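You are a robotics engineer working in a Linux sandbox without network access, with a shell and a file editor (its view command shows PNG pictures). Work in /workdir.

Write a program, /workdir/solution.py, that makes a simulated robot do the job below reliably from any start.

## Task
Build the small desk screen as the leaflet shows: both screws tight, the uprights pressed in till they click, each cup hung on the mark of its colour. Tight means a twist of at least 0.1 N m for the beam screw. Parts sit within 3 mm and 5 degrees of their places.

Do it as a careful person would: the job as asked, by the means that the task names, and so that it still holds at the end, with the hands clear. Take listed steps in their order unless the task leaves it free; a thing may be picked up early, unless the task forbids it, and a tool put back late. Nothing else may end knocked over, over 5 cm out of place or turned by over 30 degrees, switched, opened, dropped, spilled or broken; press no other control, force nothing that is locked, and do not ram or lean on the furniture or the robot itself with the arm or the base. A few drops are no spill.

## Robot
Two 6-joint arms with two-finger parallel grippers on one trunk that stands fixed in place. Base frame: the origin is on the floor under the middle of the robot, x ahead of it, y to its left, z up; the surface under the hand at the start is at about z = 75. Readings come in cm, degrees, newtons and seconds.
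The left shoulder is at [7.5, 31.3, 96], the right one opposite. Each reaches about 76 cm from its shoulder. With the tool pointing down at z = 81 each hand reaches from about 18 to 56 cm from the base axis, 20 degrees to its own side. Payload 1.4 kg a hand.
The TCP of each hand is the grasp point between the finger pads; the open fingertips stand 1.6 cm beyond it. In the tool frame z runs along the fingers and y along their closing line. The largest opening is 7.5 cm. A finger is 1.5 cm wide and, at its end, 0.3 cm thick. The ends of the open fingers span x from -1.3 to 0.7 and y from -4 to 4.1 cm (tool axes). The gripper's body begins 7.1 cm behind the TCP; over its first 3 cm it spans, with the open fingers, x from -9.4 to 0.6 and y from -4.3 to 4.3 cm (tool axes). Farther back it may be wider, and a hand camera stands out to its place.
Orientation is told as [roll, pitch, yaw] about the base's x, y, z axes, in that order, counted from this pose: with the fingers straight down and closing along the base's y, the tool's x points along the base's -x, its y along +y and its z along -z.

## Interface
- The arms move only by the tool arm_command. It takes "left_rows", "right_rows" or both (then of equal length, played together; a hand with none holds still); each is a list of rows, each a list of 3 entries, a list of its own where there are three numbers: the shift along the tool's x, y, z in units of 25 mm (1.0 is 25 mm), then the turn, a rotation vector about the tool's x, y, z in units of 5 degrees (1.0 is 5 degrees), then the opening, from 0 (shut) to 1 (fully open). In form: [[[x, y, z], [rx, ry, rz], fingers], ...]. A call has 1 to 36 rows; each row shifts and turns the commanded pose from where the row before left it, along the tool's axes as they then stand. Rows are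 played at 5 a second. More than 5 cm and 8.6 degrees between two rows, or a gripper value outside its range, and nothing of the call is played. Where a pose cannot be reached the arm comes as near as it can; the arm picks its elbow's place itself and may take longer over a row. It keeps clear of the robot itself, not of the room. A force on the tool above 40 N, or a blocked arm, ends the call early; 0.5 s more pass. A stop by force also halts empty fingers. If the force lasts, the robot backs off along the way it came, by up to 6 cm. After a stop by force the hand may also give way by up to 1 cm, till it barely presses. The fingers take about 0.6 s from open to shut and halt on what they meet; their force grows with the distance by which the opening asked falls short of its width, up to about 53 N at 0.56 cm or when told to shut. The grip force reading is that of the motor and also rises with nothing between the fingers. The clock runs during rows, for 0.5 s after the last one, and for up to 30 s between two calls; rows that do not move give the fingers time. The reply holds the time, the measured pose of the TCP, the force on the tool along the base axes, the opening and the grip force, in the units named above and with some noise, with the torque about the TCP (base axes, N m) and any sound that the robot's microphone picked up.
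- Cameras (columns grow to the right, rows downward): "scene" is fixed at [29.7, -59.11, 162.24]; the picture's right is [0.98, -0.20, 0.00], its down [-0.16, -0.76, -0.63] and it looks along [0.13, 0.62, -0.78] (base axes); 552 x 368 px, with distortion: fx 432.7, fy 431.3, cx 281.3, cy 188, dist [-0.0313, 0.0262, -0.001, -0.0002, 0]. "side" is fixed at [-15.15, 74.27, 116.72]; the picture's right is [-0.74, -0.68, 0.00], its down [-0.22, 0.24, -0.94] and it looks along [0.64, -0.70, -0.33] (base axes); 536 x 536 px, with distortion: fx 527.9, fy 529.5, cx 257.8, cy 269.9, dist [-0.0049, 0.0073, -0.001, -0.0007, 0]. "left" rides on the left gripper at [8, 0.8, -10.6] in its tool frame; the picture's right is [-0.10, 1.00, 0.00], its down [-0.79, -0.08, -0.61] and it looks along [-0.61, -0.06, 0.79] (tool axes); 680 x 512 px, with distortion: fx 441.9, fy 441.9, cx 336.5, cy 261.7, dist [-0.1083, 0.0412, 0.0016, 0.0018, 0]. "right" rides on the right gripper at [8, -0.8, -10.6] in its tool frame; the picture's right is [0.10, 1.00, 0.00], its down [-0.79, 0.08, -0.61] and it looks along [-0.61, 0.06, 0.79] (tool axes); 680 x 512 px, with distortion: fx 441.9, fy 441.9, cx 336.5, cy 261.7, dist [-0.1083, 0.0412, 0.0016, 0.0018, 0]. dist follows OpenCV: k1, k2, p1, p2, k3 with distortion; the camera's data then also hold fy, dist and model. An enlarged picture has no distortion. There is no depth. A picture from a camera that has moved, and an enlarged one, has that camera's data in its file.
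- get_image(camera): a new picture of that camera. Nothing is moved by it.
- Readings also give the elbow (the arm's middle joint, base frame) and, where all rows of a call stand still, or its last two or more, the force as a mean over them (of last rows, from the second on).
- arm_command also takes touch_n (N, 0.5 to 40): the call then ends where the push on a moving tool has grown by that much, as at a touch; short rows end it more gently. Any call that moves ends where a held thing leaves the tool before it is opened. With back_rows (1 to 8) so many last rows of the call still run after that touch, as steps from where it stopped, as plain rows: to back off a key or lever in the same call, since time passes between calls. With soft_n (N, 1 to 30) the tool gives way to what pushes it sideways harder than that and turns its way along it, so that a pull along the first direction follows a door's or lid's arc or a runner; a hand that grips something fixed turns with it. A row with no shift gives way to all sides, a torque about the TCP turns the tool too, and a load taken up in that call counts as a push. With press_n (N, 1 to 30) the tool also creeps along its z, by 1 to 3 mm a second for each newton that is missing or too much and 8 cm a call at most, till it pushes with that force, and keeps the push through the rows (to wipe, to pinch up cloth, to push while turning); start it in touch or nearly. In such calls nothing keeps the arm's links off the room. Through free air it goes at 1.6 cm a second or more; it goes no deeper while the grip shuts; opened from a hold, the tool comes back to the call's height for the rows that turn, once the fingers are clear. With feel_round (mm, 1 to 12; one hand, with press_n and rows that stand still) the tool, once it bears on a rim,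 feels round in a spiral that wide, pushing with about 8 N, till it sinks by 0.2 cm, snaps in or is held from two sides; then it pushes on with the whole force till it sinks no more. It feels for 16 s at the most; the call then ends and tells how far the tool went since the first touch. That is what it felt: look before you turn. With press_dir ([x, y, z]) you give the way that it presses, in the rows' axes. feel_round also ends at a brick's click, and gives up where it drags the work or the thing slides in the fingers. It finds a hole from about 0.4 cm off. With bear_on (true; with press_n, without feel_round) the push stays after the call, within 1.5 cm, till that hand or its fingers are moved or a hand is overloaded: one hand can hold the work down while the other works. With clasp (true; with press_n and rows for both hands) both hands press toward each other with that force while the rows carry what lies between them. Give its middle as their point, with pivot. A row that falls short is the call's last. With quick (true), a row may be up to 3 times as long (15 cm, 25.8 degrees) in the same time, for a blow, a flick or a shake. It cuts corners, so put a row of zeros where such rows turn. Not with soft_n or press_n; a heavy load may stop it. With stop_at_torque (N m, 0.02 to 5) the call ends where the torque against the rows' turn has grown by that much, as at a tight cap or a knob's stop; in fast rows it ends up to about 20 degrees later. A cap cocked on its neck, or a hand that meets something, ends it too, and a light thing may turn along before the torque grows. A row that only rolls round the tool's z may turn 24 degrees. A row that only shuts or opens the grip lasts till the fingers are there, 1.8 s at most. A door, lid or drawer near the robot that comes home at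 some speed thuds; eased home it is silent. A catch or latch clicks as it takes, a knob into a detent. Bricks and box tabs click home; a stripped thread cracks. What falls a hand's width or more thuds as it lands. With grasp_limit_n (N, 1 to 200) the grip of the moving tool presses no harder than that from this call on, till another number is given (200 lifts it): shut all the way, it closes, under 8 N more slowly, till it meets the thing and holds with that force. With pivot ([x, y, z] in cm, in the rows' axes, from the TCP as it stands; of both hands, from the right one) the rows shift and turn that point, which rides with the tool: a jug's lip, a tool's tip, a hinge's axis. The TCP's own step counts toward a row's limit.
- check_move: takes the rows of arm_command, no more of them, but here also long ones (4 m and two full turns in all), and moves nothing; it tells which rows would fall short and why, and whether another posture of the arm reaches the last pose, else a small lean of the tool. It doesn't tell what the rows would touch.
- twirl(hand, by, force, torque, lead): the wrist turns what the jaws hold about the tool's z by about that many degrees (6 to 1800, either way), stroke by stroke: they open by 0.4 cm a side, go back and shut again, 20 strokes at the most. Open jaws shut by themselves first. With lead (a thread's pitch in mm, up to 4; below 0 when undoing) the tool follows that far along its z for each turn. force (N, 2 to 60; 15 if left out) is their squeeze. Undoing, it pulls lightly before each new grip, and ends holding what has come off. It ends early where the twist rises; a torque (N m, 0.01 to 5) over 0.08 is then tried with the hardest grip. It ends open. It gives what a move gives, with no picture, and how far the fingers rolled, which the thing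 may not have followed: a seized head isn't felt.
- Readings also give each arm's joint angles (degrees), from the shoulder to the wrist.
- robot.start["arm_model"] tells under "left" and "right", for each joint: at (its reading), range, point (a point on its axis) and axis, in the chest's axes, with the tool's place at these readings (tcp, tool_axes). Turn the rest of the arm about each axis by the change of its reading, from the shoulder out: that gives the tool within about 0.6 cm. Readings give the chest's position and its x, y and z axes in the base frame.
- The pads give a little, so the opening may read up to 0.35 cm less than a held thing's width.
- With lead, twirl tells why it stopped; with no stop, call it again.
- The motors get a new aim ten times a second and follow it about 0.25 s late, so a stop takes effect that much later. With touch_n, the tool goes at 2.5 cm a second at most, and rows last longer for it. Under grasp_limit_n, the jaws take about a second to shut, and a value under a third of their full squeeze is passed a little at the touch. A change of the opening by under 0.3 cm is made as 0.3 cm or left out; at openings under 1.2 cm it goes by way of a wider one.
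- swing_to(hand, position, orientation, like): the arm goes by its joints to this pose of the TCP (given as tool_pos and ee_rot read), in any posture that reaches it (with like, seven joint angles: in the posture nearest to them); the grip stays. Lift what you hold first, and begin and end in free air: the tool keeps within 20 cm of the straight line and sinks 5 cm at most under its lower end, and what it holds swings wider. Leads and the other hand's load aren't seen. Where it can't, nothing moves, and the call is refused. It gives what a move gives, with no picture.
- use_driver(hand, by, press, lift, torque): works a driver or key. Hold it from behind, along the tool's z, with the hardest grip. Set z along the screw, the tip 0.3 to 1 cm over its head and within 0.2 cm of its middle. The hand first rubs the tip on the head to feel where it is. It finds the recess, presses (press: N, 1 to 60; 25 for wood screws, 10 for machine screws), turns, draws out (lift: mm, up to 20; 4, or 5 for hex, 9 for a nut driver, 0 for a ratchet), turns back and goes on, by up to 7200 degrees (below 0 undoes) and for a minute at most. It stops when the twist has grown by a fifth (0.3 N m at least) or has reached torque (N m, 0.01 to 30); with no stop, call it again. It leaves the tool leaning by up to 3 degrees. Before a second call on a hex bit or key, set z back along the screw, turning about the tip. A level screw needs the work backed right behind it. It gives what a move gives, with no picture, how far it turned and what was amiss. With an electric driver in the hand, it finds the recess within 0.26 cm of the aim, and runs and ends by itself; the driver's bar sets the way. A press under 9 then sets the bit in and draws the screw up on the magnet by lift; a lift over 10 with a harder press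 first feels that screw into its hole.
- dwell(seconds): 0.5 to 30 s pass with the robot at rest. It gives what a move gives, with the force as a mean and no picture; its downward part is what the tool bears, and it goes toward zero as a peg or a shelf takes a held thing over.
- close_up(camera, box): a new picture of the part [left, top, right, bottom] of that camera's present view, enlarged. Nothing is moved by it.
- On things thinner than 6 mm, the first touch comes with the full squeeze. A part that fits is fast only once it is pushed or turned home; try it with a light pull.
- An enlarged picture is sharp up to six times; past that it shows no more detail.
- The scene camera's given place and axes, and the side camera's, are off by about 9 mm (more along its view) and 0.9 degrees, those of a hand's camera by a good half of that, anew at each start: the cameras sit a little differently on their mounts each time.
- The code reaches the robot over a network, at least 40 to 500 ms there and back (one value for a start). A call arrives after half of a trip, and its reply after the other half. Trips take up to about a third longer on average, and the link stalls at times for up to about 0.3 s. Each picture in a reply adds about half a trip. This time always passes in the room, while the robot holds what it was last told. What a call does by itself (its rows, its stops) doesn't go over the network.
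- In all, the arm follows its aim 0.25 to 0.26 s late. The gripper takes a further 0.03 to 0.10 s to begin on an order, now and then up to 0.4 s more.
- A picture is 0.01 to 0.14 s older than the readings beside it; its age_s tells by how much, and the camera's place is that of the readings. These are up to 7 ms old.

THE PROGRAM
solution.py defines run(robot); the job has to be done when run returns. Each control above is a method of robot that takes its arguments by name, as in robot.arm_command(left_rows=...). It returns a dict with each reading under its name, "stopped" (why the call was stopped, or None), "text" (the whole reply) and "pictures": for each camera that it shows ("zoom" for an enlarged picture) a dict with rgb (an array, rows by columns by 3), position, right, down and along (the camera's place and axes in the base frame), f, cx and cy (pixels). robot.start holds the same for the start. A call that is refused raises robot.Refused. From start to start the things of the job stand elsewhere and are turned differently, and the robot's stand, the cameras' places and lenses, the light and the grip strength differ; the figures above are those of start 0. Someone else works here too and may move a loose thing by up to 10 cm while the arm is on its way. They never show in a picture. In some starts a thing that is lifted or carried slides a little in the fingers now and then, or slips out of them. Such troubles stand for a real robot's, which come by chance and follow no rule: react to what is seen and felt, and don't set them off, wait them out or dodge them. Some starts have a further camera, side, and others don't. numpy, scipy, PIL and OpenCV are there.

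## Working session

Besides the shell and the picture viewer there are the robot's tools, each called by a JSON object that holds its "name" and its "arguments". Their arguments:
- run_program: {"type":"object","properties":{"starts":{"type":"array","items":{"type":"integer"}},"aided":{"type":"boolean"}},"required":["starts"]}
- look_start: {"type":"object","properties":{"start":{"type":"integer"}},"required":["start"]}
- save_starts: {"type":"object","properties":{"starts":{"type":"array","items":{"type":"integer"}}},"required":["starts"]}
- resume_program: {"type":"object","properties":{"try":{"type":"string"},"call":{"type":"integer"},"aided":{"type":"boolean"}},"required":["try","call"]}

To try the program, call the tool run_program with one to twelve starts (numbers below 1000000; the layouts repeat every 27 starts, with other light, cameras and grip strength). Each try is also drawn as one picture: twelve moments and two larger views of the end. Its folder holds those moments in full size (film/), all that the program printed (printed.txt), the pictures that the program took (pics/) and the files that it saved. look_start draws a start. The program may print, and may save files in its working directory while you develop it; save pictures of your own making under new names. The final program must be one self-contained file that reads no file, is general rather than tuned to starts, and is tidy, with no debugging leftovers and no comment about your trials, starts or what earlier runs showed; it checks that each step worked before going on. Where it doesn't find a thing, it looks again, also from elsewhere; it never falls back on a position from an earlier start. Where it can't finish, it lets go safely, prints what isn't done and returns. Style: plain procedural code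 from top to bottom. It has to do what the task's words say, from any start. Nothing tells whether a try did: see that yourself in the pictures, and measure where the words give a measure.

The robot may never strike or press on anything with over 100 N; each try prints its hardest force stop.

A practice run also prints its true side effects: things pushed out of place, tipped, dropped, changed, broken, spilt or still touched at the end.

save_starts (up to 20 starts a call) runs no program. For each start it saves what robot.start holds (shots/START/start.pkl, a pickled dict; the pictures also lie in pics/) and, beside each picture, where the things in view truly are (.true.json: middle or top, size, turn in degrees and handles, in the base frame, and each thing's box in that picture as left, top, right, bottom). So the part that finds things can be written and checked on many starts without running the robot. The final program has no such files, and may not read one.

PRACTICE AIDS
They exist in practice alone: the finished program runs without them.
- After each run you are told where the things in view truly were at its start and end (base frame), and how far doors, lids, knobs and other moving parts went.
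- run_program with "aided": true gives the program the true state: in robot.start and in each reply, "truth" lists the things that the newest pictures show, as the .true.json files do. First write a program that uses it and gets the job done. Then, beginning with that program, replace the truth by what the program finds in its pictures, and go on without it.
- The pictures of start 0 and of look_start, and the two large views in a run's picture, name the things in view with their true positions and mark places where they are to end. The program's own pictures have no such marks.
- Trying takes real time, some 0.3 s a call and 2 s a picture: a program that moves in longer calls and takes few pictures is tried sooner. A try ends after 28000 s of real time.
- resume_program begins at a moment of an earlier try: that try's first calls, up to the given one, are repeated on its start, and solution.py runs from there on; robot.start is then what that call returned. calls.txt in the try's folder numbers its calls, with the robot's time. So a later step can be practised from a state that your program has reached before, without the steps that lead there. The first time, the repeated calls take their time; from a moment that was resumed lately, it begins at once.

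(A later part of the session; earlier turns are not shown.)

```bash
cd /workdir/runs; grep -a "DROPPED\|^.\{0,12\}FOUND" */trace.txt | cut -c1-150 | tail -60; cat /workdir/dev/devrun.py
```

```text
035_start5/trace.txt:FOUND beige slat True [37.67 -2.98 75.60] 90.00 ((foot [0.37 0.32 0.06] 0.08 0) (pen [0.50 0.28 -0.01] -0.08 0) (beam [0.41 0.25 
036_start1/trace.txt:FOUND spacer 2 True [64.43 19.27 75.00] 0.00 ((foot [0.20 -0.13 0.01] 0.50 0) (rail [0.25 -0.15 -0.00] -0.09 0) (pen [0.20 -0.09 
036_start11/trace.txt:FOUND spacer 2 True [70.39 38.61 75.00] 0.00 ((foot [0.24 0.11 0.01] -0.22 0) (beam [0.25 0.08 0.00] 0.46 0) (rail [0.28 0.12 0.
036_start11/trace.txt:FOUND brown slat True [34.10 -7.79 75.60] 90.00 ((foot [0.21 0.03 0.01] -0.19 0) (beam [0.15 0.04 -0.01] -0.24 0) (rail [0.16 0.
036_start2/trace.txt:FOUND brown slat True [46.88 0.68 75.60] 90.00 ((foot [-0.60 0.37 0.02] 0.49 0) (pen [-0.55 0.30 -0.00] 0.19 0) (clip [-0.52 0.33
036_start3/trace.txt:DROPPED beam 0.00 [47.84 -11.95 91.24] ({'name': 'screen foot', 'centre': [61.5, 7.0, 77.4], 'size': [34.0, 10.0, 4.8], 'yaw': -9
036_start3/trace.txt:FOUND beam True [44.02 -12.44 75.00] 0.00 ((foot [0.37 0.59 0.00] 0.32 0) (rail [0.63 0.47 0.00] 0.35 0) (clip [0.58 0.59 -0.00] 
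036_start7/trace.txt:DROPPED beam 0.00 [43.06 -11.41 86.44] ({'name': 'screen foot', 'centre': [61.5, 7.0, 77.4], 'size': [34.0, 10.0, 4.8], 'yaw': -9
036_start7/trace.txt:FOUND beam True [41.97 -11.30 75.00] 0.00 ((foot [-0.99 0.16 -0.00] 0.02 0) (rail [-1.05 0.08 0.01] 0.45 0) (pen [-1.17 0.22 0.01
036_start7/trace.txt:DROPPED pen 0.94 [51.01 -13.52 79.00] ({'name': 'screen foot', 'centre': [61.5, 7.0, 77.4], 'size': [34.0, 10.0, 4.8], 'yaw': -90
036_start7/trace.txt:FOUND pen True [51.55 -12.67 75.00] 0.00 ((foot [-0.90 0.13 -0.00] -0.02 0) (rail [-0.99 0.06 0.01] 0.48 0) (clip [-0.92 0.18 -0.
036_start7/trace.txt:DROPPED beam 0.00 [42.51 -9.21 82.61] ({'name': 'screen foot', 'centre': [61.5, 7.0, 77.4], 'size': [34.0, 10.0, 4.8], 'yaw': -90
036_start7/trace.txt:FOUND beam True [41.86 -9.17 75.00] 0.00 ((foot [-0.88 0.09 -0.01] 0.00 0) (rail [-0.94 0.02 0.01] 0.45 0) (clip [-0.87 0.14 -0.0
036_start7/trace.txt:DROPPED beam 0.00 [50.24 52.20 87.05] ({'name': 'screen foot', 'centre': [39.2, 2.0, 77.4], 'size': [34.0, 10.0, 4.8], 'yaw': -13
036_start7/trace.txt:FOUND beam True [44.90 54.40 75.00] 0.00 ((foot [-0.92 0.16 0.02] 0.32 0) (rail [-0.96 0.05 -0.00] 0.45 0) (clip [-0.88 0.17 0.00
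036_start9/trace.txt:DROPPED rail 0.00 [32.04 -20.19 78.88] ({'name': 'screen foot', 'centre': [62.0, 8.5, 77.4], 'size': [34.0, 10.0, 4.8], 'yaw': -9
036_start9/trace.txt:FOUND rail True [31.91 -20.15 75.00] 0.00 ((foot [-1.39 -0.05 -0.00] -0.16 0) (pen [-1.34 -0.00 -0.00] 0.19 0) (beam [-1.43 -0.04
036_start9/trace.txt:FOUND pen True [42.13 -19.41 74.99] 0.00 ((foot [-1.37 -0.00 0.02] -0.02 0) (beam [-1.33 0.03 0.01] -0.05 0) (note [-1.25 -0.01 0
037_start11/trace.txt:FOUND foot False
037_start13/trace.txt:DROPPED beam 0.00 [57.90 5.36 106.66] ({'name': 'screen foot', 'centre': [61.5, 7.0, 77.4], 'size': [34.0, 10.0, 4.8], 'yaw': -9
037_start13/trace.txt:FOUND beam True [53.22 0.39 75.00] 0.00 ((foot [0.37 0.15 -0.00] 0.26 0) (rail [0.47 0.10 -0.01] 0.23 0) (clip [0.52 0.14 -0.00]
037_start13/trace.txt:FOUND beam True [52.42 0.34 77.00] 90.00 ((foot [0.46 0.13 -0.00] 0.24 0) (rail [0.56 0.06 -0.00] 0.23 0) (clip [0.60 0.10 0.00]
037_start13/trace.txt:FOUND foot False
037_start17/trace.txt:DROPPED spacer 1 0.00 [64.78 24.10 85.64] ({'name': 'screen foot', 'centre': [39.9, 1.4, 77.4], 'size': [34.0, 10.0, 4.8], 'yaw'
037_start17/trace.txt:FOUND spacer 1 True [63.21 29.55 75.00] 0.00 ((foot [-0.46 0.02 0.03] -0.31 0) (rail [-0.48 0.01 0.00] 0.22 0) (pen [-0.41 -0.05
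037_start18/trace.txt:DROPPED rail 0.00 [42.49 -27.32 91.57] ({'name': 'screen foot', 'centre': [61.5, 7.0, 77.4], 'size': [34.0, 10.0, 4.8], 'yaw': -
037_start18/trace.txt:FOUND rail True [35.85 -20.24 75.00] 0.00 ((foot [-0.13 -0.06 -0.00] 0.03 0) (pen [-0.62 0.11 0.00] 11.90 0) (spacer 1 [-0.14 -0
037_start32/trace.txt:DROPPED rail 0.00 [35.97 -20.54 84.06] ({'name': 'screen foot', 'centre': [61.5, 7.0, 77.4], 'size': [34.0, 10.0, 4.8], 'yaw': -
037_start32/trace.txt:FOUND rail True [35.25 -16.29 75.00] 0.00 ((foot [0.20 0.13 -0.00] 0.23 0) (beam [0.25 0.02 -0.00] -0.20 0) (pen [0.25 0.08 -0.0
037_start4/trace.txt:DROPPED rail 0.00 [27.81 -12.23 78.54] ({'name': 'screen foot', 'centre': [61.5, 7.0, 77.4], 'size': [34.0, 10.0, 4.8], 'yaw': -9
037_start4/trace.txt:FOUND rail True [27.65 -12.33 75.00] 0.00 ((foot [-0.01 -1.21 -0.01] -0.70 0) (beam [-0.34 -0.98 -0.00] -0.80 0) (pen [-0.29 -1.0
037_start7/trace.txt:DROPPED pen 0.00 [31.09 13.34 80.45] ({'name': 'screen foot', 'centre': [40.8, 1.4, 77.4], 'size': [34.0, 10.0, 4.8], 'yaw': -136
037_start7/trace.txt:FOUND pen True [39.57 12.19 78.35] 90.00 ((foot [-1.04 0.25 0.08] -0.18 0) (beam [-1.04 0.17 0.06] 0.69 0) (rail [3.90 -13.49 16.
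037_start7/trace.txt:FOUND clip False
040_start13/trace.txt:FOUND spacer 2 True [64.93 40.46 75.05] 1.39 ((foot [0.22 -0.30 0.03] -0.23 0) (rail [0.17 -0.33 0.00] -0.52 0) (clip [0.24 -0.3
040_start19/trace.txt:FOUND clip True [50.75 -21.77 74.95] 0.31 ((foot [-0.68 -0.34 0.01] -0.36 0) (rail [-0.72 -0.34 -0.00] -0.81 0) (pen [-0.64 -0.2
040_start30/trace.txt:FOUND spacer 2 True [71.01 44.28 75.00] 0.83 ((foot [0.70 0.38 -0.00] 0.15 0) (pen [0.89 0.37 -0.02] 0.60 0) (clip [0.92 0.43 0.
040_start30/trace.txt:FOUND pen True [36.63 16.11 78.41] 90.04 ((foot [0.78 0.32 0.05] 0.38 0) (clip [1.02 0.43 -0.00] 0.62 0) (spacer 1 [0.63 0.40 0.
040_start36/trace.txt:FOUND pen True [42.24 -28.29 75.03] 0.11 ((foot [-1.10 -0.37 0.04] -0.04 0) (rail [-1.12 -0.32 0.08] -0.70 0) (spacer 1 [-1.04 -
040_start7/trace.txt:DROPPED pen 0.00 [51.07 -21.33 85.92] ({'name': 'screen foot', 'centre': [39.8, 1.4, 77.4], 'size': [34.0, 10.0, 4.8], 'yaw': -13
040_start7/trace.txt:FOUND pen False
from build import *
import pickle,time as _time,os,copy,traceback
DEV={'n':0,'t':0,'truth':{},'views':[],'pic':None,'draw':True,'log':[]}
KIND={'screen foot':('foot',2.4),'round spacer':('spacer',1.5),'short beam':('beam',1.2),'felt slat':('slat',2.2),'top rail':('rail',0.7),'grooved upright':('upright',6.75),'beam screw':('screw',-0.8),'fittings block':('block',1.1),'pen cup':('pen',4.4),'clip cup':('clip',2.7),'note cup':('note',3.4)}
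class Proxy:
    def __init__(s,r): s.r=r; s.start=r.start; s.Refused=r.Refused
    def __getattr__(s,n):
        def f(**k):
            DEV['n']+=1
            if DEV['t']>DEV.get('cap',4200): raise TimeoutError('cap')
            r=getattr(s.r,n)(**k); DEV['t']=r.get('time',DEV['t'])
            if r.get('truth'): DEV['truth']=r['truth']
            if r.get('pictures'): DEV['pic']=(DEV['n'],{kk:v for kk,v in list(r['pictures'].values())[0].items() if kk!='rgb'})
            extra=[l for l in r['text'].split('\n') if not l.startswith(('stops so far','time','left_','right_','chest','left joints','right joints','truth'))]
            if extra and n not in('get_image','close_up'): trace('REPLY',DEV['n'],n,' | '.join(extra)[:600])
            DEV['reply']=r
            DEV['log'].append((DEV['n'],n,{a:b for a,b in k.items() if 'rows' not in a},{a:b for a,b in r.items() if a not in('pictures','text','truth')},{h:ARM[h].get('aim') for h in ARM}))
            return r
        return f
def keep_view(hand): DEV['views'].append((hand,{h:(ARM[h]['read'].copy(),ARM[h]['width']) for h in HANDS},DEV['pic']))
def overlay(hand,view):
    im=view['smooth']; im=(255*(np.clip(im/np.percentile(im,99.5),0,1))**0.7).astype(np.uint8)[...,::-1].copy()
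    Ci=inverse(camera_pose(hand))
    for name in PLACE:
        T=Ci@where(name); e=visible_edges(view,SHAPES[name],T,[],spacing=7)
        if len(e['local'])==0: continue
        e=visible_edges(view,SHAPES[name],T,solids_in_view(hand,[name]),spacing=7)
        if len(e['local'])==0: continue
        at,n,_,_=edge_pixels(view,e,T); off,there,_=find_edges(view,at,n,2)
        for p,ok in zip(at,there&(abs(off)<1.3)): cv2.circle(im,(int(p[0]*8),int(p[1]*8)),7,(0,255,0) if ok else (0,0,255),-1,cv2.LINE_AA,3)
    return im
def show(hand,views):
    trace('  SHOW',DEV['n']-len(views)+1,hand,len(views),'t',DEV['t'])
    if DEV['draw']:
        for i,v in enumerate(views): cv2.imwrite(f"ov_{DEV['n']-len(views)+1+i:04d}_{hand}.jpg",overlay(hand,v))
def against_truth(things=None):
    things=things or DEV['truth']; things=things.get('things',things) if isinstance(things,dict) else things
    out=[]
    for name in PLACE:
        T=where(name); best=None
        for t in things:
            if t['name'] in KIND and KIND[t['name']][0] in name.split():
                d=apply(T,(0,0,KIND[t['name']][1]))-t['centre']
                if best is None or np.linalg.norm(d)<np.linalg.norm(best[0]): best=(d,wrap(yaw_of(T)-t['yaw'],SHAPES[name]['period'] or 1e-3),t['tilt'])
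        if best: out.append((name,)+best)
    return out
STATE=['ARM','PLACE','CARRIER','FIXTURES','NOTES']
def checkpoint(tag):
    trace('CHECKPOINT',tag,'call',DEV['n'],'t',DEV['t'],'cpu',_time.process_time())
    pickle.dump(({k:globals()[k] for k in STATE if k in globals()},COVER,DEV['n']),open(f'cp_{tag}.pkl','wb'))
def restore(path):
    st,cov,DEV['n']=pickle.load(open(path,'rb')); COVER[:]=cov
    for k,v in st.items():
        if k in STATE: globals()[k].clear(); globals()[k].update(v)
    for h in ARM: ARM[h].setdefault('lost',False); ARM[h].setdefault('dropped',False); ARM[h].setdefault('held',0); ARM[h].setdefault('refused',[]); ARM[h].setdefault('missed',[])
def harness(robot,body):
    TRACE.append(open('trace.txt','w')); robot=Proxy(robot); cv2.setNumThreads(1)
    try: body(robot)
    except Exception: trace(traceback.format_exc()); print(traceback.format_exc()[-700:])
    finally:
        pickle.dump((DEV['views'],DEV['log']),open('log.pkl','wb')); trace('END calls',DEV['n'],'t',DEV['t'],'cpu',_time.process_time())
def truth_list():
    t=DEV['truth']; return t.get('things',t) if isinstance(t,dict) else t
def final_truth(robot):
    things={}
    for cam in ('scene','left','right'):
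        robot.get_image(camera=cam)
        for t in truth_list(): things[(t['name'],tuple(t['centre']))]=t
    foot=[t for t in things.values() if t['name']=='screen foot']
    if foot:
        F=flat_pose(*foot[0]['centre'][:2],foot[0]['yaw'])
        trace('FINAL',[(t['name'].split()[0],apply(inverse(F),t['centre']),t['tilt']) for t in things.values() if t['name'] in KIND and t['centre'][2]>77.25 and t is not foot[0]])
def screws_truth():
    return [(x['centre'][2],x['yaw']) for x in truth_list() if x['name']=='beam screw' and x['centre'][2]>79]
```

```bash
cd /workdir/dev; cat plan.py; cat kin.py
```

```text
from move import *
# ---------------------------------------------------------------- keeping clear

FIXTURES = {}
SEARCHES = [(2.5, 8), (2.5, 14), (1.6, 8), (1.6, 14), (1.6, 28), (0.8, 10), (0.8, 20), (0.8, 30)]
HOME = np.array([0, 0, 105, 65, 0, 0])


def outer_points(name):
    """Points on a thing's edges, about a centimetre apart."""
    points = SHAPES[name]["edges"][:, :3]
    return points[np.unique((points / 1.2).round(), axis=0, return_index=True)[1]]


def thing_distance(points, T, solids):
    """Distance of each point from a group of solids; far points get their distance from the box round it."""
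    local = apply(inverse(T), points)
    low, high = np.min([solid[0] for solid in solids], 0), np.max([solid[1] for solid in solids], 0)
    distance = solid_distance(local, low, high, ())
    near = distance < 4
    distance[near] = np.min([solid_distance(local[near], *solid) for solid in solids], 0)
    return distance


def sphere_distance(points, centres, radii):
    flat = points.reshape(-1, 3)
    squares = (flat * flat).sum(1)[:, None] - 2 * flat @ centres.T + (centres * centres).sum(1)
    return (np.sqrt(np.maximum(squares, 0)) - radii).min(1).reshape(points.shape[:-1])


def surroundings(hand, skip=()):
    """What a hand has to keep clear of, as (pose, solids)."""
    groups = [(np.eye(4), [solid]) for key, solid in FURNITURE.items() if key not in skip]
    groups += [group for key, group in FIXTURES.items() if key not in skip]
    return groups + [(where(name), SHAPES[name]["solids"]) for name in PLACE if name not in skip and not (hand and CARRIER[name] == hand)]


def clearance(hand, reads, width, groups, load=None, others=None):
    """For each set of readings, how near the arm and its load (points in the tool's axes) come to anything, its own links included."""
    frames = arm_frames(hand, reads)
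    points, radii = body_spheres(frames, width)
    nearest = (np.linalg.norm(points[:, 30:50, None] - points[:, None, -4:], axis=-1) - radii[30:50, None] - radii[-4:]).min((1, 2)) - 1
    for refused in ARM[hand]["refused"]:
        nearest = np.minimum(nearest, joint_distance(reads, refused) / 2 - 2)
    if load is not None:
        load = load @ frames[6][:, :3, :3].transpose(0, 2, 1) + frames[6][:, None, :3, 3]
        nearest = np.minimum(nearest, (np.linalg.norm(load[:, ::3, None] - points[:, None, -11:], axis=-1) - radii[-11:]).min((1, 2)))
        points, radii = np.concatenate([points, load], 1), np.r_[radii, np.zeros(load.shape[1])]
    other = OTHER[hand]
    for read in [ARM[other]["read"]] if others is None else others:
        centres, sizes = body_spheres(arm_frames(other, read), ARM[other]["width"])
        nearest = np.minimum(nearest, (sphere_distance(points, centres[::2], sizes[::2] + 1) - radii).min(1))
    for T, solids in groups:
        nearest = np.minimum(nearest, (thing_distance(points, T, solids) - radii).min(1))
    return nearest


def load_points(hand):
    name = held_by(hand)
    return apply(PLACE[name], outer_points(name)) if name else None


def joint_distance(a, b):
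    return np.linalg.norm((a - b) * [0.8, 0.7, 0.6, 0.45, 0.45, 0.45], axis=-1)


def way_points(hand, start, goal, spread, count=300):
    """Joint readings scattered about the straight way between two: some with the arm folded otherwise, most with the tool shifted."""
    reads = start + np.clip(RANDOM.uniform(-0.15, 1.15, (count, 1)), 0, 1) * (goal - start)
    steps, some = RANDOM.normal(size=(count, 6)) * RANDOM.uniform(0.3, 1, (count, 1)) * spread, count * spread // 40
    folded = reads + steps + RANDOM.uniform(0, 1.1, (count, 1)) * (HOME - reads) * [0, 1, 1, 1, 1, 0]
    tools = arm_frames(hand, reads)[6]
    tools[:, :3, 3] += np.c_[steps[:, :2], 1.2 * abs(steps[:, 2])]
    tools[:, :3, :3] = Rotation.from_rotvec(steps[:, 3:] * [0.5, 0.5, 2], degrees=True).as_matrix() @ tools[:, :3, :3]
    ends = arm_frames(hand, np.array([start, goal]))[6]
    exits = [shift(z=up) @ end @ shift(z=-back) for end in ends for up in (0, 4, 9, 15) for back in (0, 4, 9)]
    shifted, room = reading_for(hand, np.vstack([exits, tools[some:]]))
    return np.vstack([shifted[room > 1], np.clip(folded[:some], LOWEST + [4, 4, 25, 4, 4, 4], HIGHEST - 4)])


def find_way(hand, goal, margin, spread):
    """Corners of a path in joint space that keeps a margin from everything, save near its two ends, and keeps a load low."""
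    start, groups, load = ARM[hand]["read"], surroundings(hand), load_points(hand)
    width = max(ARM[hand]["width"], ARM[hand]["grip"])
    ends = clearance(hand, np.array([start, goal]), width, groups, load) - 0.2

    def free(reads):
        needed = np.minimum(ends[0] + margin / 20 * joint_distance(reads, start), ends[1] + margin / 20 * joint_distance(reads, goal))
        return clearance(hand, reads, width, groups, load) >= np.minimum(needed, margin)

    def passable(a, b):
        reads = np.linspace(a, b, 3 + int(joint_distance(a, b) / 1.5))
        return free(reads[2::4]).all() and free(reads).all()

    def cut_corners(nodes):
        corner = next(k for k in range(len(nodes) - 1, 0, -1) if k == 1 or passable(nodes[0], nodes[k]))
        return [nodes[0]] + (cut_corners(nodes[corner:]) if corner < len(nodes) - 1 else [nodes[corner]])

    trace("  margin", margin, ends) if margin < 2 else 0  #dbg
    if passable(start, goal):
        return [start, goal]
    nodes = way_points(hand, start, goal, spread)
    nodes = np.vstack([start, goal, nodes[free(nodes)]])
    lengths, heights = joint_distance(nodes[:, None], nodes[None]), arm_frames(hand, nodes)[6][:, 2, 3]
    above = np.maximum(heights - heights[:2].max(), 0) * (load is not None)
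    near = lengths.argsort(1).argsort(1) < np.where(np.arange(len(nodes)) < 2, 100, 14)[:, None]
    a, b = np.nonzero(np.triu(near | near.T, 1))
    for part in (0.5, 0.2, 0.8):
        clear = free(nodes[a] + part * (nodes[b] - nodes[a]))
        a, b = a[clear], b[clear]
    cost, passed = np.full(lengths.shape, np.inf), set()
    cost[a, b] = cost[b, a] = (lengths[a, b] + 3) * (1 + (above[a] + above[b]) / 16)
    for _ in range(100):
        totals, before = dijkstra(cost, indices=0, return_predecessors=True)
        if np.isinf(totals[1]):
            break
        way = [1]
        while way[0]:
            way.insert(0, before[way[0]])
        for a, b in set(zip(way, way[1:])) - passed:
            passed.add((a, b))
            if not passable(nodes[a], nodes[b]):
                cost[a, b] = cost[b, a] = np.inf
        if np.isfinite(cost[way[:-1], way[1:]]).all():
            trace("  way", spread, _, len(way), above[way].max())  #dbg
            return cut_corners(nodes[way])
    return None


def travel(robot, hand, goal):
    """Go through free air to these joint readings; tells whether the arm got there."""
    if ARM[hand]["lost"]:
        take_aim(robot, hand)
    corners = next((way for way in (find_way(hand, goal, *search) for search in SEARCHES) if way is not None), None)
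    trace("  travel", hand, goal, "corners", None if corners is None else len(corners))  #dbg
    if corners is None:
        return False
    reads = []
    for a, b in zip(corners, corners[1:]):
        part = np.linspace(0, 1, 4 + int(joint_distance(a, b) / (2.2 if held_by(hand) else 3.2)))[1:, None]
        reads += list(a + (b - a) * (part - 0.8 * np.sin(2 * np.pi * part) / (2 * np.pi)))
    stopped = track(robot, hand, reads)["stopped"]
    if stopped == "out of reach":
        ARM[hand]["refused"].append(reads[min(joint_distance(np.array(reads), ARM[hand]["read"]).argmin() + 2, len(reads) - 1)])
    take_aim(robot, hand)
    return not stopped


def travel_to(robot, hand, tool):
    """Go through free air to this pose of the tool, if it is within reach."""
    goal, room = reading_for(hand, tool)
    trace("OUT OF REACH", hand, goal, room) if room < 0 else 0  #dbg
    return room > 0 and travel(robot, hand, goal)
from see import *
# ---------------------------------------------------------------- the arms' geometry

BASE = {"left": np.array([6.0, 30.0, 96.0]), "right": np.array([6.0, -30.0, 96.0])}
LINKS = np.array([[0, 0, 0], [2, 0, 0], [0, 0, 26.4], [24.5, 0, 6], [0, 0, -7.4], [0, 0, 0]])
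AXES = [2, 1, 1, 1, 0, 2]
ZEROS = np.array([0, 0, 90, 90, 0, 0])
FLANGE = pose(DOWN, (-4.4, 0, -16.63))
LOWEST = np.array([-140, -80, 0, -88, -88, -118])
HIGHEST = np.array([140, 118, 160, 88, 88, 118])
MASSES = [(1, (0, 0, 13), 1.0), (2, (14, 0, 5), 0.9), (3, (0, 0, -5), 0.4), (4, (0, 0, 0), 0.3), (6, (-3, 0, -9), 0.8)]
GIVE = [0, 0.04, 0.08, 0.37, 0.71]
FINGER_EDGES = [(-1, [(0.666, 0.388, 1.322), (0.691, 0.803, -1.14), (0.705, 2.542, -5.354), (0.683, 2.561, -6.247)]),
                (-1, [(0.527, 0.073, 1.668), (-0.675, 0.028, 1.452), (-4.519, 0.225, -2.992)]),
                (1, [(0.654, 0.277, 1.41), (0.682, 0.712, -1.135), (0.669, 2.31, -4.931), (0.425, 2.485, -6.505)]),
                (1, [(0.344, -0.044, 1.906), (-1.248, -0.071, 0.695), (-4.667, 0.158, -3.113)]),
                (1, [(0.747, -3.091, -6.349), (0.679, 2.467, -6.29)])]
FINGER_WAIST = [(0.7, 0, -1.14), (0.7, 0.78, -1.14), (-2.9, 0, -1.14), (-2.9, 0.4, -1.14)]
FINGER_TIP = [(0.68, 0, 1.65), (-0.75, 0, 1.65), (0.68, 0.33, 1.65), (-0.75, 0.3, 1.65)]
FINGER_ROOT = [(0.7, 0, -6.3), (0.7, 2.55, -5.2), (0.7, 2.55, -6.3), (-9.4, 0, -6.3), (-9.4, 0.5, -6.3), (-7.5, 0, -5.3)]
FINGER_PIECES = {side: [hull(np.array(FINGER_WAIST + end) * [1, side, 1], 0.1) for end in (FINGER_TIP, FINGER_ROOT)] for side in (-1, 1)}
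FINGER_SPHERES = [(0.5, 1.47, 0.17), (-0.6, 1.47, 0.17), (0.45, 0.5, 0.26), (-0.5, 0.5, 0.24), (-1.35, 0.5, 0.22),
                  (0.35, -0.8, 0.37), (-1, -0.8, 0.33), (-2.3, -0.8, 0.3), (0.1, -2.4, 0.65), (-1.9, -2.4, 0.5),
                  (-3.6, -2.4, 0.4), (-0.2, -4.1, 1.0), (-3, -4.1, 0.8), (-5.3, -4.1, 0.6), (-0.5, -5.6, 1.3),
                  (-3.5, -5.6, 1.0), (-6.3, -5.6, 0.9), (-8.7, -5.8, 0.7)]
ARM_SPHERES = ([(6, x, y, -8.2, 1.9) for x in (-1.2, -4.4, -7.6) for y in (-2.8, 0, 2.8)]
               + [(6, -4.4, 0, -12, 3.5), (6, -4.4, 0, -16.6, 3.5), (6, 2, 0, -12, 1), (6, 5, 0, -12, 1.2), (6, 8.7, 0, -11.6, 2.4)]
               + [(3, 0, 0, 0, 4), (3, 0, 0, -4, 3.5), (3, 6.5, 0, -7.4, 4.2), (2, 0, 0, 0, 5)]
               + [(2, x, 0, 6, 3) for x in (2, 6, 10, 14, 18, 21)] + [(1, 0, 0, z, 3.5) for z in (4, 10, 16, 21)])


def link_frames(hand, angles):
    """The frames of the six joints and of the tool, for any number of sets of joint angles."""
    angles = np.radians(np.asarray(angles, float) - ZEROS)
    T, frames = pose(p=BASE[hand]), []
    for j, axis in enumerate(AXES):
        step = np.zeros(angles.shape[:-1] + (4, 4)) + pose(p=LINKS[j])
        u, v, c, s = (axis + 1) % 3, (axis + 2) % 3, np.cos(angles[..., j]), np.sin(angles[..., j])
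        step[..., u, u], step[..., u, v], step[..., v, u], step[..., v, v] = c, -s, s, c
        T = T @ step
        frames.append(T)
    return frames + [T @ FLANGE]


def joints_for(hand, T):
    """Joint angles that put the tool at T (any number of poses), and how far the arm is from stretched."""
    x, z = T[..., :3, 0], T[..., :3, 2]
    wrist = T[..., :3, 3] - 16.63 * z - 4.4 * x - BASE[hand]
    first = np.arctan2(wrist[..., 1], wrist[..., 0])
    out = np.stack([np.cos(first), np.sin(first), 0 * first], -1)
    side = np.cross(Z, out)
    pitch = np.arctan2(-(z * out).sum(-1), -z[..., 2])
    reach, rise = (wrist * out).sum(-1) - 2 + 7.4 * np.sin(pitch), wrist[..., 2] + 7.4 * np.cos(pitch)
    upper, fore, span = 26.4, np.hypot(24.5, 6), np.hypot(reach, rise)
    bend = np.arccos(np.clip((span ** 2 - upper ** 2 - fore ** 2) / (2 * upper * fore), -1, 1))
    second = np.arctan2(reach, rise) - np.arctan2(fore * np.sin(bend), upper + fore * np.cos(bend))
    third = bend + np.arctan2(6, 24.5)
    fifth = np.arcsin(np.clip((z * side).sum(-1), -1, 1))
    axle = out * np.cos(pitch)[..., None] - Z * np.sin(pitch)[..., None]
    sixth = np.arctan2((np.cross(axle, x) * z).sum(-1), -(axle * x).sum(-1))
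    angles = np.degrees(np.stack([first, second, third, pitch + np.pi - second - third, fifth, sixth], -1))
    return angles, upper + fore - span


def sag(hand, angles):
    """How far the links hang below what the motors read, by their own weight."""
    frames, droop = link_frames(hand, angles), np.zeros(np.shape(angles))
    for link, point, mass in MASSES:
        place = frames[link][..., :3, :] @ np.r_[point, 1]
        for j in range(1, min(link + 1, 5)):
            lever = np.cross(Z, place - frames[j][..., :3, 3])
            droop[..., j] += GIVE[j] * 0.0981 * mass * (lever * frames[j][..., :3, AXES[j]]).sum(-1)
    return droop


def camera_mount(hand):
    along = unit(np.array([-0.6093, -0.0598 * SIDE[hand], 0.7907]))
    right = np.array([-0.0976 * SIDE[hand], 0.9952, 0])
    right = unit(right - along * (right @ along))
    return pose(np.c_[right, np.cross(along, right), along], (7.955, 0.782 * SIDE[hand], -10.63))


def finger_outline(hand, width):
    edges = []
    for side, corners in FINGER_EDGES:
        corners = (np.array(corners) + [0, width / 2, 0]) * [1, side * SIDE[hand], 1]
        edges += [line(a, b, X, X) for a, b in zip(corners, corners[1:])]
    return shape([], edges)


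def body_solids(frames, width, with_camera):
    """The parts of an arm that may hide something from a camera."""
    tool = frames[6]
    solids = [(tool @ shift(y=side * width / 2),) + piece for side in (-1, 1) for piece in FINGER_PIECES[side]]
    solids += [(tool,) + box((-9.4, -6.4, -10.1), (0.85, 6.4, -6.15))]
    if with_camera:
        solids += [(tool,) + drum(-4.4, 0, 3.2, -20, -10), (tool,) + box((-2, -2.6, -13.5), (10.7, 2.6, -9.7)),
                   (frames[3],) + box((-3.5, -3.5, -11), (10, 3.5, 3.5)), (frames[2],) + box((-4, -3, 2), (24, 3, 9))]
    return solids


def body_spheres(frames, width):
    """Centres and radii of spheres that enclose an arm, the more loosely the farther from its fingertips."""
    fingers = [(6, x, side * (width / 2 + r), z, r) for x, z, r in FINGER_SPHERES for side in (-1, 1)]
    table = np.array(fingers + ARM_SPHERES)
    centres = [frames[k][..., None, :3, :3] @ table[table[:, 0] == k, 1:4, None] + frames[k][..., None, :3, 3:] for k in (6, 3, 2, 1)]
    return np.concatenate(centres, -3)[..., 0], table[:, 4] + np.where(table[:, 0] == 6, np.clip(-table[:, 3] / 12, 0, 0.7), 0.8)
```

```bash
cd /workdir/runs; for d in 037_* 040_*; do echo "$d: $(grep -a 'SLIPPED\|DROPPED' $d/trace.txt | awk '{ if ($1=="DROPPED") printf "DROP-%s ", $2; else printf "%s ", $3 }' | cut -c1-200)"; done; grep -a "left the tool" 037_*/trace.txt 040_*/trace.txt | grep -a REPLY | cut -c1-220 | head -30
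```

```text
037_start11: foot 
037_start13: DROP-beam 
037_start14: brown 
037_start15: block teal 
037_start16: beam block beige 
037_start17: clip DROP-spacer beige foot 
037_start18: DROP-rail pen brown teal rail 
037_start19: screw brown 
037_start29: brown 
037_start32: DROP-rail block brown 
037_start4: DROP-rail pen pen 
037_start7: foot pen pen DROP-pen pen 
040_start13: spacer beam 
040_start19: brown foot pen note 
040_start27: screw note 
040_start28: pen block foot screw foot brown foot foot clip clip 
040_start30: teal pen 
040_start33: foot brown brown foot foot 
040_start35: brown 
040_start36: foot block teal teal pen 
040_start37: spacer spacer block brown foot teal teal teal 
040_start38: teal 
040_start39: clip 
040_start7: pen teal DROP-pen 
037_start13/trace.txt:REPLY 79 arm_command stopped in row 23 (left hand): the held thing left the tool; the commanded pose is now the measured one
037_start14/trace.txt:REPLY 931 arm_command stopped in row 7 (left hand): the held thing left the tool; the commanded pose is now the measured one
037_start17/trace.txt:REPLY 234 arm_command stopped in row 10 (left hand): the held thing left the tool; the commanded pose is now the measured one
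037_start17/trace.txt:REPLY 734 arm_command stopped in row 3 (left hand): the held thing left the tool; the commanded pose is now the measured one
037_start18/trace.txt:REPLY 38 arm_command stopped in row 13 (right hand): the held thing left the tool; the commanded pose is now the measured one
037_start18/trace.txt:REPLY 758 arm_command stopped in row 5 (left hand): the held thing left the tool; the commanded pose is now the measured one
037_start32/trace.txt:REPLY 40 arm_command stopped in row 9 (right hand): the held thing left the tool; the commanded pose is now the measured one
037_start4/trace.txt:REPLY 39 arm_command stopped in row 6 (right hand): the held thing left the tool; the commanded pose is now the measured one
037_start4/trace.txt:REPLY 953 arm_command stopped in row 2 (left hand): the held thing left the tool; the commanded pose is now the measured one
037_start4/trace.txt:REPLY 990 arm_command stopped in row 7 (left hand): the held thing left the tool; the commanded pose is now the measured one
037_start7/trace.txt:REPLY 681 arm_command stopped in row 2 (left hand): the held thing left the tool; the commanded pose is now the measured one
037_start7/trace.txt:REPLY 1640 arm_command stopped in row 32 (right hand): the held thing left the tool; the commanded pose is now the measured one
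040_start19/trace.txt:REPLY 597 arm_command stopped in row 12 (left hand): the held thing left the tool; the commanded pose is now the measured one
040_start19/trace.txt:REPLY 949 arm_command stopped in row 7 (left hand): the held thing left the tool; the commanded pose is now the measured one
040_start27/trace.txt:REPLY 624 arm_command stopped in row 2 (left hand): the held thing left the tool; the commanded pose is now the measured one
040_start30/trace.txt:REPLY 525 arm_command stopped in row 12 (left hand): the held thing left the tool; the commanded pose is now the measured one
040_start30/trace.txt:REPLY 997 arm_command stopped in row 7 (left hand): the held thing left the tool; the commanded pose is now the measured one
040_start30/trace.txt:REPLY 1059 arm_command stopped in row 6 (left hand): the held thing left the tool; the commanded pose is now the measured one
040_start35/trace.txt:REPLY 632 arm_command stopped in row 2 (left hand): the held thing left the tool; the commanded pose is now the measured one
040_start35/trace.txt:REPLY 984 arm_command stopped in row 7 (left hand): the held thing left the tool; the commanded pose is now the measured one
040_start37/trace.txt:REPLY 679 arm_command stopped in row 4 (left hand): the held thing left the tool; the commanded pose is now the measured one
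040_start38/trace.txt:REPLY 868 arm_command stopped in row 7 (left hand): the held thing left the tool; the commanded pose is now the measured one
040_start38/trace.txt:REPLY 880 arm_command stopped in row 5 (left hand): the held thing left the tool; the commanded pose is now the measured one
040_start38/trace.txt:REPLY 914 arm_command stopped in row 2 (left hand): the held thing left the tool; the commanded pose is now the measured one
040_start38/trace.txt:REPLY 925 arm_command stopped in row 2 (left hand): the held thing left the tool; the commanded pose is now the measured one
040_start39/trace.txt:REPLY 642 arm_command stopped in row 5 (left hand): the held thing left the tool; the commanded pose is now the measured one
040_start7/trace.txt:REPLY 913 arm_command stopped in row 5 (left hand): the held thing left the tool; the commanded pose is now the measured one
040_start7/trace.txt:REPLY 1526 arm_command stopped in row 8 (left hand): the held thing left the tool; the commanded pose is now the measured one
```

```bash
cd /workdir/dev; cat dry.py; cat steps.py; cat x1.py x2.py x3.py; cat tv; ls /tmp/st*_*.pkl | wc -l
```

```text
"""Planning-only simulation: python3 dry.py layouts..."""
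import sys,re,pickle,time,devlib,numpy as np
MODS='geo shapes see kin parts belief find move plan look survey grasp handle haul mate screw build'.split()
src=''.join(re.sub(r'(?m)^from \w+ import \*\n','',open(f'/workdir/dev/{f}.py').read())+'\n' for f in ['trace0']+MODS)
exec(compile(src,'sol','exec'))
np.set_printoptions(precision=1,suppress=True,linewidth=170)
S={'t':0,'pics':0,'notes':[],'step':'','travel':0}
_trace=trace
def trace(*a):
    _trace(*a); s=str(a[0])
    if s.startswith(('GLIDE CUT','OUT OF REACH')) or s.startswith('  travel') and a[-1] is None: S['notes'].append(S['step']+':'+s.strip()+' '+a[1])
    if s=='  margin' and a[1]<1: S['notes'].append(S['step']+':m.8')
    if s=='  viewpoint' and len(a)>5 and a[5]<0.3 and held_by(OTHER[a[1]]): S['notes'].append(f"{S['step']}:view {a[5]:.1f}")
    if s=='=====': S['step']=a[1]
    if s=='PUT' and not a[2]: S['notes'].append('FAIL '+a[1])
    if s=='  stopover': S['notes'].append(f"so {a[1][:5]}{a[2][:2].round().astype(int)}e{a[5]:.1f}")
def against_truth(): return []
def screws_truth(): return []
def truth_list(): return []
REPLY={'stopped':None,'text':'heard: snap'}
for h in HANDS: REPLY[h+'_ft_torque']=[0,0,0.3]; REPLY[h+'_ft_force']=[0,0,0]
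def play(robot,hand,aims,**o):
    S['t']+=len(aims)/5+0.9; a=ARM[hand]; a['aim']=aims[-1]
    if a['grip']>0: a['width']=a['grip']
    else: a['width']=S.get('w',1.0)
    return REPLY
def track(robot,hand,reads,push=0*Z):
    reads=np.array(reads); a=ARM[hand]; play(robot,hand,list(reads)+[reads[-1]]*3)
    room=np.minimum(reads-LOWEST,HIGHEST-reads).min()
    c=clearance(hand,reads,a['width'],[g for g in surroundings(hand)],None).min()
    if room<0: S['notes'].append(f"{S['step']}:limit {room:.1f}")
    if c<-0.35: S['notes'].append(f"{S['step']}:touch {hand} {c:.1f}"); _trace('TOUCH',hand,c)
    a['read']=reads[-1]; return REPLY
def take_aim(robot,hand): S['t']+=1.2; ARM[hand].update(aim=ARM[hand]['read'],lost=False)
def settle(robot,hand,goal,tip,room,tries=10):
    S['t']+=5; r,m=reading_for(hand,goal@inverse(tip))
    if m<0: S['notes'].append(f"{S['step']}:settle limit {m:.1f}")
    else: ARM[hand]['read']=r
def dip(robot,hand,name,height):
    S['t']+=4; ARM[hand]['read']=reading_for(hand,tool_for(name,shift(z=height)@seat_of(name)))[0]
VIEW={'f':np.array([442.,442]),'centre':np.array([336.,261]),'dist':np.array([-.108,.04,0,0,0]),'size':np.array([680,512])}
def count(hand,name):
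    return len(visible_edges(VIEW,SHAPES[name],inverse(camera_pose(hand))@where(name),solids_in_view(hand,[name]))['local'])
def look(robot,hand,names,spots=()):
    S['pics']+=1+len(spots); c={n:count(hand,n) for n in names}; _trace('   look',hand,c); return {n:float(c[n]>=12) for n in names}
def is_there(robot,hand,name):
    S['pics']+=1; c=count(hand,name); _trace('   there',hand,name,c)
    if c<12: S['notes'].append(f"{S['step']}:unseen {name} {c}")
    return True
def relocate(robot,name): S['notes'].append(f"{S['step']}:relocate {name}"); return True
_grip=grip
def grip(robot,name,grasp):
    S['w']=grasp['width']-0.1; S['notes'].append(f"[{name[:2]}{name[-1]} {grasp['hand'][0]}{grasp['appeal']:.0f}]") if grasp['appeal']<2 and name!='foot' else 0
    return _grip(robot,name,grasp)
_pinch=pinch_head
def pinch_head(robot,hand,name,roll):
    S['w']=1.0; _pinch(robot,hand,name,roll); PLACE[name]=PLACE[name]@shift(z=-min(seat_miss(name)[2],0.2)); RUNNING_TWISTS.clear()
_pw=post_watcher
def post_watcher(robot,hand,name):
    ok=_pw(robot,hand,name)
    if not ok: S['notes'].append(f"{name}:no watcher")
    return ok
def survey(robot): return True
def haul_foot(robot):
    r=np.random.default_rng(S['seed']); p=plan_haul([])[-1]
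    for _ in range(200):
        believe('foot',None,flat_pose(r.uniform(37,40.5),r.uniform(0,4),r.uniform(-148,-130)),np.full(6,.05))
        if min(thing_distance(apply(where('foot'),outer_points('foot')),*g).min() for g in surroundings('right',['foot','table']))>0.7: break
    else: S['notes'].append('site blocked')
    ARM['right']['read']=HOME+[-35,0,0,0,0,0]; S['t']+=160; return True
def setup(st):
    begin_belief(pickle.load(open(f'/workdir/shots/{st}/start.pkl','rb'))); FIXTURES.clear(); begin_driving(None)
    for h in HANDS: ARM[h]['read']=HOME+[35*SIDE[h],0,0,0,0,0]
    T=devlib.truth_poses(devlib.truth_of(st)); g=lambda k:[t for n,t in T if n==k]; d=np.full(6,0.05)
    for n in('foot','beam','rail','pen','clip','note'): believe(n,None,g(n)[0],d)
    for n,t in zip(SPACERS,sorted(g('spacer'),key=lambda t:t[0,3])): believe(n,None,t,d)
    for n,t in zip(('teal slat','brown slat','beige slat'),sorted(g('slat'),key=lambda t:t[0,3])): believe(n,None,t,d)
    u=sorted(g('upright'),key=lambda t:t[1,3]); B=u[0]@shift(0.26,-1.5,-2.8); believe('block',None,B,d)
    for n,o in FITTINGS.items(): believe(n,'block',o,d)
    FIXTURES['rest']=(where('brown slat'),REST)
def top(label=''):
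    im=np.full((560,400,3),255,np.uint8); P=lambda p:(int((p[0]-10)*4.5),int((66-p[1])*4.5))
    for k,(lo,hi,_) in FURNITURE.items(): cv2.rectangle(im,P(lo),P(hi),(180,180,180))
    for n,(T,sol) in [(n,(where(n),SHAPES[n]['solids'])) for n in PLACE]+list(FIXTURES.items()):
        for lo,hi,_ in sol:
            c=apply(T,[(x,y,z) for x in(lo[0],hi[0]) for y in(lo[1],hi[1]) for z in (lo[2],hi[2])]); cv2.polylines(im,[cv2.convexHull(np.array([P(p) for p in c]))],True,(200,0,0))
        cv2.putText(im,n[:5],P(T[:3,3]),0,0.35,(0,0,255))
    for h in HANDS: cv2.circle(im,P(BASE[h]+[5,0,0]),4,(0,150,0),-1)
    cv2.putText(im,label,(5,12),0,0.45,(0,0,0)); return im
def checkpoint(tag):
    if tag in('survey','haul','done_upright 2'): cv2.imwrite(f"/tmp/top{S['seed']}_{tag[:4]}.png",top(f"{S['seed']} {tag}")); pickle.dump((ARM,PLACE,CARRIER,FIXTURES),open(f"/tmp/st{S['seed']}_{tag[:4]}.pkl",'wb'))
def load(st,tag):
    setup(st)
    for d,v in zip((ARM,PLACE,CARRIER,FIXTURES),pickle.load(open(f"/tmp/st{st}_{tag}.pkl",'rb'))): d.clear(); d.update(v)
if __name__=='__main__':
  for st in map(int,sys.argv[1:]):
    TRACE[:]=[open(f'/tmp/dry{st}.txt','w')]; S.update(t=0,pics=0,notes=[],step='haul',seed=st); t0=time.process_time(); setup(st); undone=list(SEATS)
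    try: build(None,undone)
    except Exception: import traceback; traceback.print_exc()
    notes=[n for i,n in enumerate(S['notes']) if n not in S['notes'][max(0,i-3):i]]
    print(st,'UNDONE' if undone else 'ok',undone[:1],f"t{S['t']:.0f} pics{S['pics']} cpu{time.process_time()-t0:.0f} site",where('foot')[:2,3],round(yaw_of(where('foot'))),'|',' '.join(notes),flush=True)
import re,glob,sys
for f in sorted(glob.glob(f'/workdir/runs/{sys.argv[1]}_start*/trace.txt'),key=lambda f:int(f.split('start')[1].split('/')[0])):
    t=0;out=[];fails=0;en=0;drop=''
    for l in open(f):
        m=re.match(r'CHECKPOINT (survey|haul|done_.*?) call \d+ t (\S+)',l)
        if l.startswith('PUT') and ' False' in l: fails+=1
        if l.startswith('ENTER'): en+=1
        if l.startswith('FIND AGAIN'): drop+='?'
        if m:
            n=m[1].replace('done_','').split(); out.append(f"{n[0][:2]}{n[1] if len(n)>1 and len(n[1])==1 else ''}:{float(m[2])-t:.0f}"+'!'*fails+drop+(f'e{en}' if en>1+('slat' in l) else '')); t=float(m[2]); fails=0; en=0; drop=''
        if l.startswith('END'): out.append('END '+l.split()[4]+'!'*fails+drop)
    print(f.split('/')[3][4:],' '.join(out))
def body(robot):
    job(robot); final_truth(robot)
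def run(robot): harness(robot,body)
def body(robot):
    begin_belief(robot.start); begin_driving(robot)
    FIXTURES["unseen"] = (np.eye(4), [box((24, -55, TABLE), (80, 60, 93))])
    go_home(robot,'left'); go_home(robot,'right')
    rng=np.random.default_rng(int(abs(robot.start['left_tool_pos'][0])*100)); out=[]
    for hand,pi,q in (('right',0,[20,15,100,60,0,0]),('left',1,[-30,35,65,70,10,40]),('left',2,[-30,5,125,45,-20,80])):
        q=np.array(q,float); travel(robot,hand,q)
        for rep in range(100):
            if rep%10==0: take_aim(robot,hand)
            b=ARM[hand]['read'].copy(); rest=b.copy(); top=1+rep%2
            s=np.where(rng.random(6)<np.clip(0.5+(q-b)/4,0.1,0.9),1,-1)
            amp=s*FRICTION*(rng.uniform(1.0,3.0,6) if top==1 else rng.uniform(0.7,2.0,6))
            A=np.array([1,1,0,1,1,1.])
            play(robot,hand,[rest]+[rest+amp*A]*top+[rest]*2+[rest+amp*(1-A)]*top+[rest])
            out.append((pi,top,amp,ARM[hand]['read']-b))
    pickle.dump(out,open('probe.pkl','wb'))
def run(robot): harness(robot,body)
def body(robot):
    begin_belief(robot.start); begin_driving(robot); DEV['draw']=False
    hand='right'; arm=ARM[hand]
    pats=[(1,1),(-1,-1),(1,-1),(-1,1),(1,0),(-1,0),(0,1),(0,-1),(1,1),(-1,-1)]
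    for rep in range(2):
     for elbow in (39,47):
      goal=np.array([53+rep*3,44-(elbow-45)/2,elbow,44-(elbow-45)/2,-7,-7.])
      for mode in ('plain','integral','rests','both'):
        travel(robot,hand,goal+[0,-3,5,0,0,0]); travel(robot,hand,goal); out=[];F=[];sh=[]
        for s,w in pats:
            before=arm['read']; rest=rest_aim(hand,before); tap=np.array([0,3.2*s,0,1.9*w,0,0])
            r=play(robot,hand,[rest+tap,rest]+[rest]*(mode in('rests','both')))
            e=(arm['read']-before)[2]; out.append(e); F.append(r['right_ft_force'][1]); sh.append((arm['read']-before)[1]+e/2)
            if mode in('integral','both'): arm['aim']=arm['aim']+0.7*e*np.array([0,-0.5,1,-0.5,0,0])
        trace('MODE',elbow,mode,np.array(out),'rms',np.sqrt(np.mean(np.square(out))),'F',np.array(F).round(),'sh',np.array(sh))
def run(robot): harness(robot,body)
#!/bin/bash
# compact trace view: tv NNN[_startS] [extra grep -v]
grep -hv "follow\|SHOW\|pulse${2:+\\|$2}" /workdir/runs/$1*/trace.txt | sed 's/ sd .*//' | awk '/settle/{n++; last=$0; next} {if(n){print last, n; n=0} print}' | cut -c1-${W:-170}
45
```

```bash
cd /workdir/runs; for d in 037_start18 037_start4 037_start32 037_start13 037_start17 040_start7; do echo "== $d"; grep -a -v "follow\|SHOW\|pulse\|settle" $d/trace.txt | grep -a -B9 "^DROPPED" | grep -a "grasp\|gripped\|in hand\|REPLY\|travel\|DROP\|track" | cut -c1-190; done
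```

```text
== 037_start18
  track right 4 miss [-0.07 -0.25 0.22 0.20 -0.16 0.02]
  gripped rail 2.15 2.20 [0.13 0.01 -0.01 -0.06 0.04 -0.13]
  track right 5 miss [0.04 0.25 0.05 -0.38 0.03 0.07] rail [0.00 -0.20 -0.11 0.09 -0.11 0.00]
  track right 6 miss [-0.04 0.06 0.01 -0.18 0.01 -0.06] rail [0.00 -0.20 -0.12 0.09 -0.11 0.00]
  in hand rail [-0.10 -0.03 -0.00 0.26 0.09 -0.34] 2.15
  travel right [-24.34 49.57 75.59 54.14 -0.41 19.01] corners 3
REPLY 38 arm_command stopped in row 13 (right hand): the held thing left the tool; the commanded pose is now the measured one
  track right 37 miss [32.67 -33.67 20.91 1.57 1.81 24.69] rail [0.00 -0.25 -0.20 -0.08 -0.09 0.02]
DROPPED rail 0.00 [42.49 -27.32 91.57] ({'name': 'screen foot', 'centre': [61.5, 7.0, 77.4], 'size': [34.0, 10.0, 4.8], 'yaw': -90.0, 'tilt': 0, 'foot_top_z': [75.0, 79.8]} {'name': 'round s
== 037_start4
  track right 5 miss [-0.22 0.03 -0.20 0.35 0.25 0.05]
  track right 4 miss [-0.20 0.00 -0.02 0.28 0.23 0.03]
  gripped rail 2.13 2.20 [0.05 0.06 0.05 -0.33 0.12 0.01]
  track right 5 miss [-0.07 0.28 -0.18 -0.35 -0.09 -0.04] rail [0.00 -0.19 -0.12 0.07 -0.09 0.00]
REPLY 39 arm_command stopped in row 6 (right hand): the held thing left the tool; the commanded pose is now the measured one
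  track right 6 miss [-0.03 0.89 -0.21 -1.04 -0.08 0.03] rail [0.00 -0.19 -0.13 0.06 -0.09 0.00]
DROPPED rail 0.00 [27.81 -12.23 78.54] ({'name': 'screen foot', 'centre': [61.5, 7.0, 77.4], 'size': [34.0, 10.0, 4.8], 'yaw': -90.0, 'tilt': 0, 'foot_top_z': [75.0, 79.8]} {'name': 'round s
== 037_start32
  track right 4 miss [-0.19 -0.23 -0.07 0.20 -0.13 -0.19]
  gripped rail 2.14 2.20 [0.10 -0.03 -0.01 -0.21 -0.05 0.20]
  track right 5 miss [-0.08 0.56 -0.44 -0.08 0.04 0.04] rail [0.00 -0.22 -0.12 0.10 -0.10 -0.00]
  track right 6 miss [0.09 0.33 -0.15 -0.01 -0.01 -0.05] rail [0.00 -0.22 -0.13 0.10 -0.10 -0.00]
  in hand rail [-0.02 -0.02 0.01 0.22 -0.29 0.17] 2.14
  travel right [-19.92 38.05 96.41 45.15 1.14 -9.51] corners 4
REPLY 40 arm_command stopped in row 9 (right hand): the held thing left the tool; the commanded pose is now the measured one
  track right 36 miss [41.50 -14.86 8.60 8.34 1.36 46.90] rail [0.00 -0.21 -0.13 0.15 -0.07 -0.01]
DROPPED rail 0.00 [35.97 -20.54 84.06] ({'name': 'screen foot', 'centre': [61.5, 7.0, 77.4], 'size': [34.0, 10.0, 4.8], 'yaw': -90.0, 'tilt': 0, 'foot_top_z': [75.0, 79.8]} {'name': 'round s
== 037_start13
  track left 6 miss [-0.03 0.15 1.26 -0.72 -0.02 -0.00] beam [0.00 -0.39 -0.21 -0.18 -0.11 0.02]
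  in hand beam [-0.16 -0.04 -0.10 -0.84 0.12 -0.05] 3.98
  travel left [37.65 36.91 101.57 13.93 -20.50 -28.66] corners None
  travel left [37.65 36.91 101.57 13.93 -20.50 -28.66] corners 5
REPLY 79 arm_command stopped in row 23 (left hand): the held thing left the tool; the commanded pose is now the measured one
  track left 59 miss [-58.33 -3.36 -47.37 24.68 -8.19 -5.63] beam [0.00 -0.39 -0.29 -0.58 -0.10 -0.06]
DROPPED beam 0.00 [57.90 5.36 106.66] ({'name': 'screen foot', 'centre': [61.5, 7.0, 77.4], 'size': [34.0, 10.0, 4.8], 'yaw': -90.0, 'tilt': 0, 'foot_top_z': [75.0, 79.8]} {'name': 'round sp
== 037_start17
  track left 4 miss [0.03 -0.74 1.78 -0.65 -0.38 -0.12]
  gripped spacer 1 5.07 5.20 [0.04 0.02 -0.09 0.25 -0.47 -0.06]
  track left 5 miss [0.05 0.10 -0.99 0.34 0.03 0.00] spacer 1 [0.00 -0.41 -0.24 -0.28 0.07 0.01]
  track left 6 miss [0.05 -0.54 0.35 -0.56 -0.02 -0.01] spacer 1 [0.00 -0.41 -0.24 -0.29 0.07 0.02]
  in hand spacer 1 [0.07 0.05 -0.15 -0.35 -1.10 0.13] 5.07
  travel left [-32.80 37.50 84.44 41.51 22.83 64.55] corners 3
REPLY 234 arm_command stopped in row 10 (left hand): the held thing left the tool; the commanded pose is now the measured one
  track left 27 miss [23.34 15.72 -32.12 -1.00 -0.94 -19.56] spacer 1 [0.00 -0.42 -0.27 -0.42 0.11 0.03]
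DROPPED spacer 1 0.00 [64.78 24.10 85.64] ({'name': 'screen foot', 'centre': [39.9, 1.4, 77.4], 'size': [34.0, 10.0, 4.8], 'yaw': -138.0, 'tilt': 0, 'foot_top_z': [75.0, 79.8]} {'name': 'rou
== 040_start7
  track left 6 miss [-0.00 0.89 0.27 -0.27 0.04 -0.00] pen [0.00 -0.45 -0.28 -0.51 -0.13 0.01]
  in hand pen [0.02 0.10 -0.04 1.31 -0.33 0.23] 4.55
  travel left [-18.41 3.98 109.17 23.26 -21.40 -18.77] corners 4
REPLY 1526 arm_command stopped in row 8 (left hand): the held thing left the tool; the commanded pose is now the measured one
  track left 46 miss [-27.11 53.43 -64.55 -0.54 7.28 1.76] pen [0.00 -0.48 -0.32 -0.70 -0.06 -0.04]
DROPPED pen 0.00 [51.07 -21.33 85.92] ({'name': 'screen foot', 'centre': [39.8, 1.4, 77.4], 'size': [34.0, 10.0, 4.8], 'yaw': -138.0, 'tilt': 0, 'foot_top_z': [75.0, 79.8]} {'name': 'round s
```

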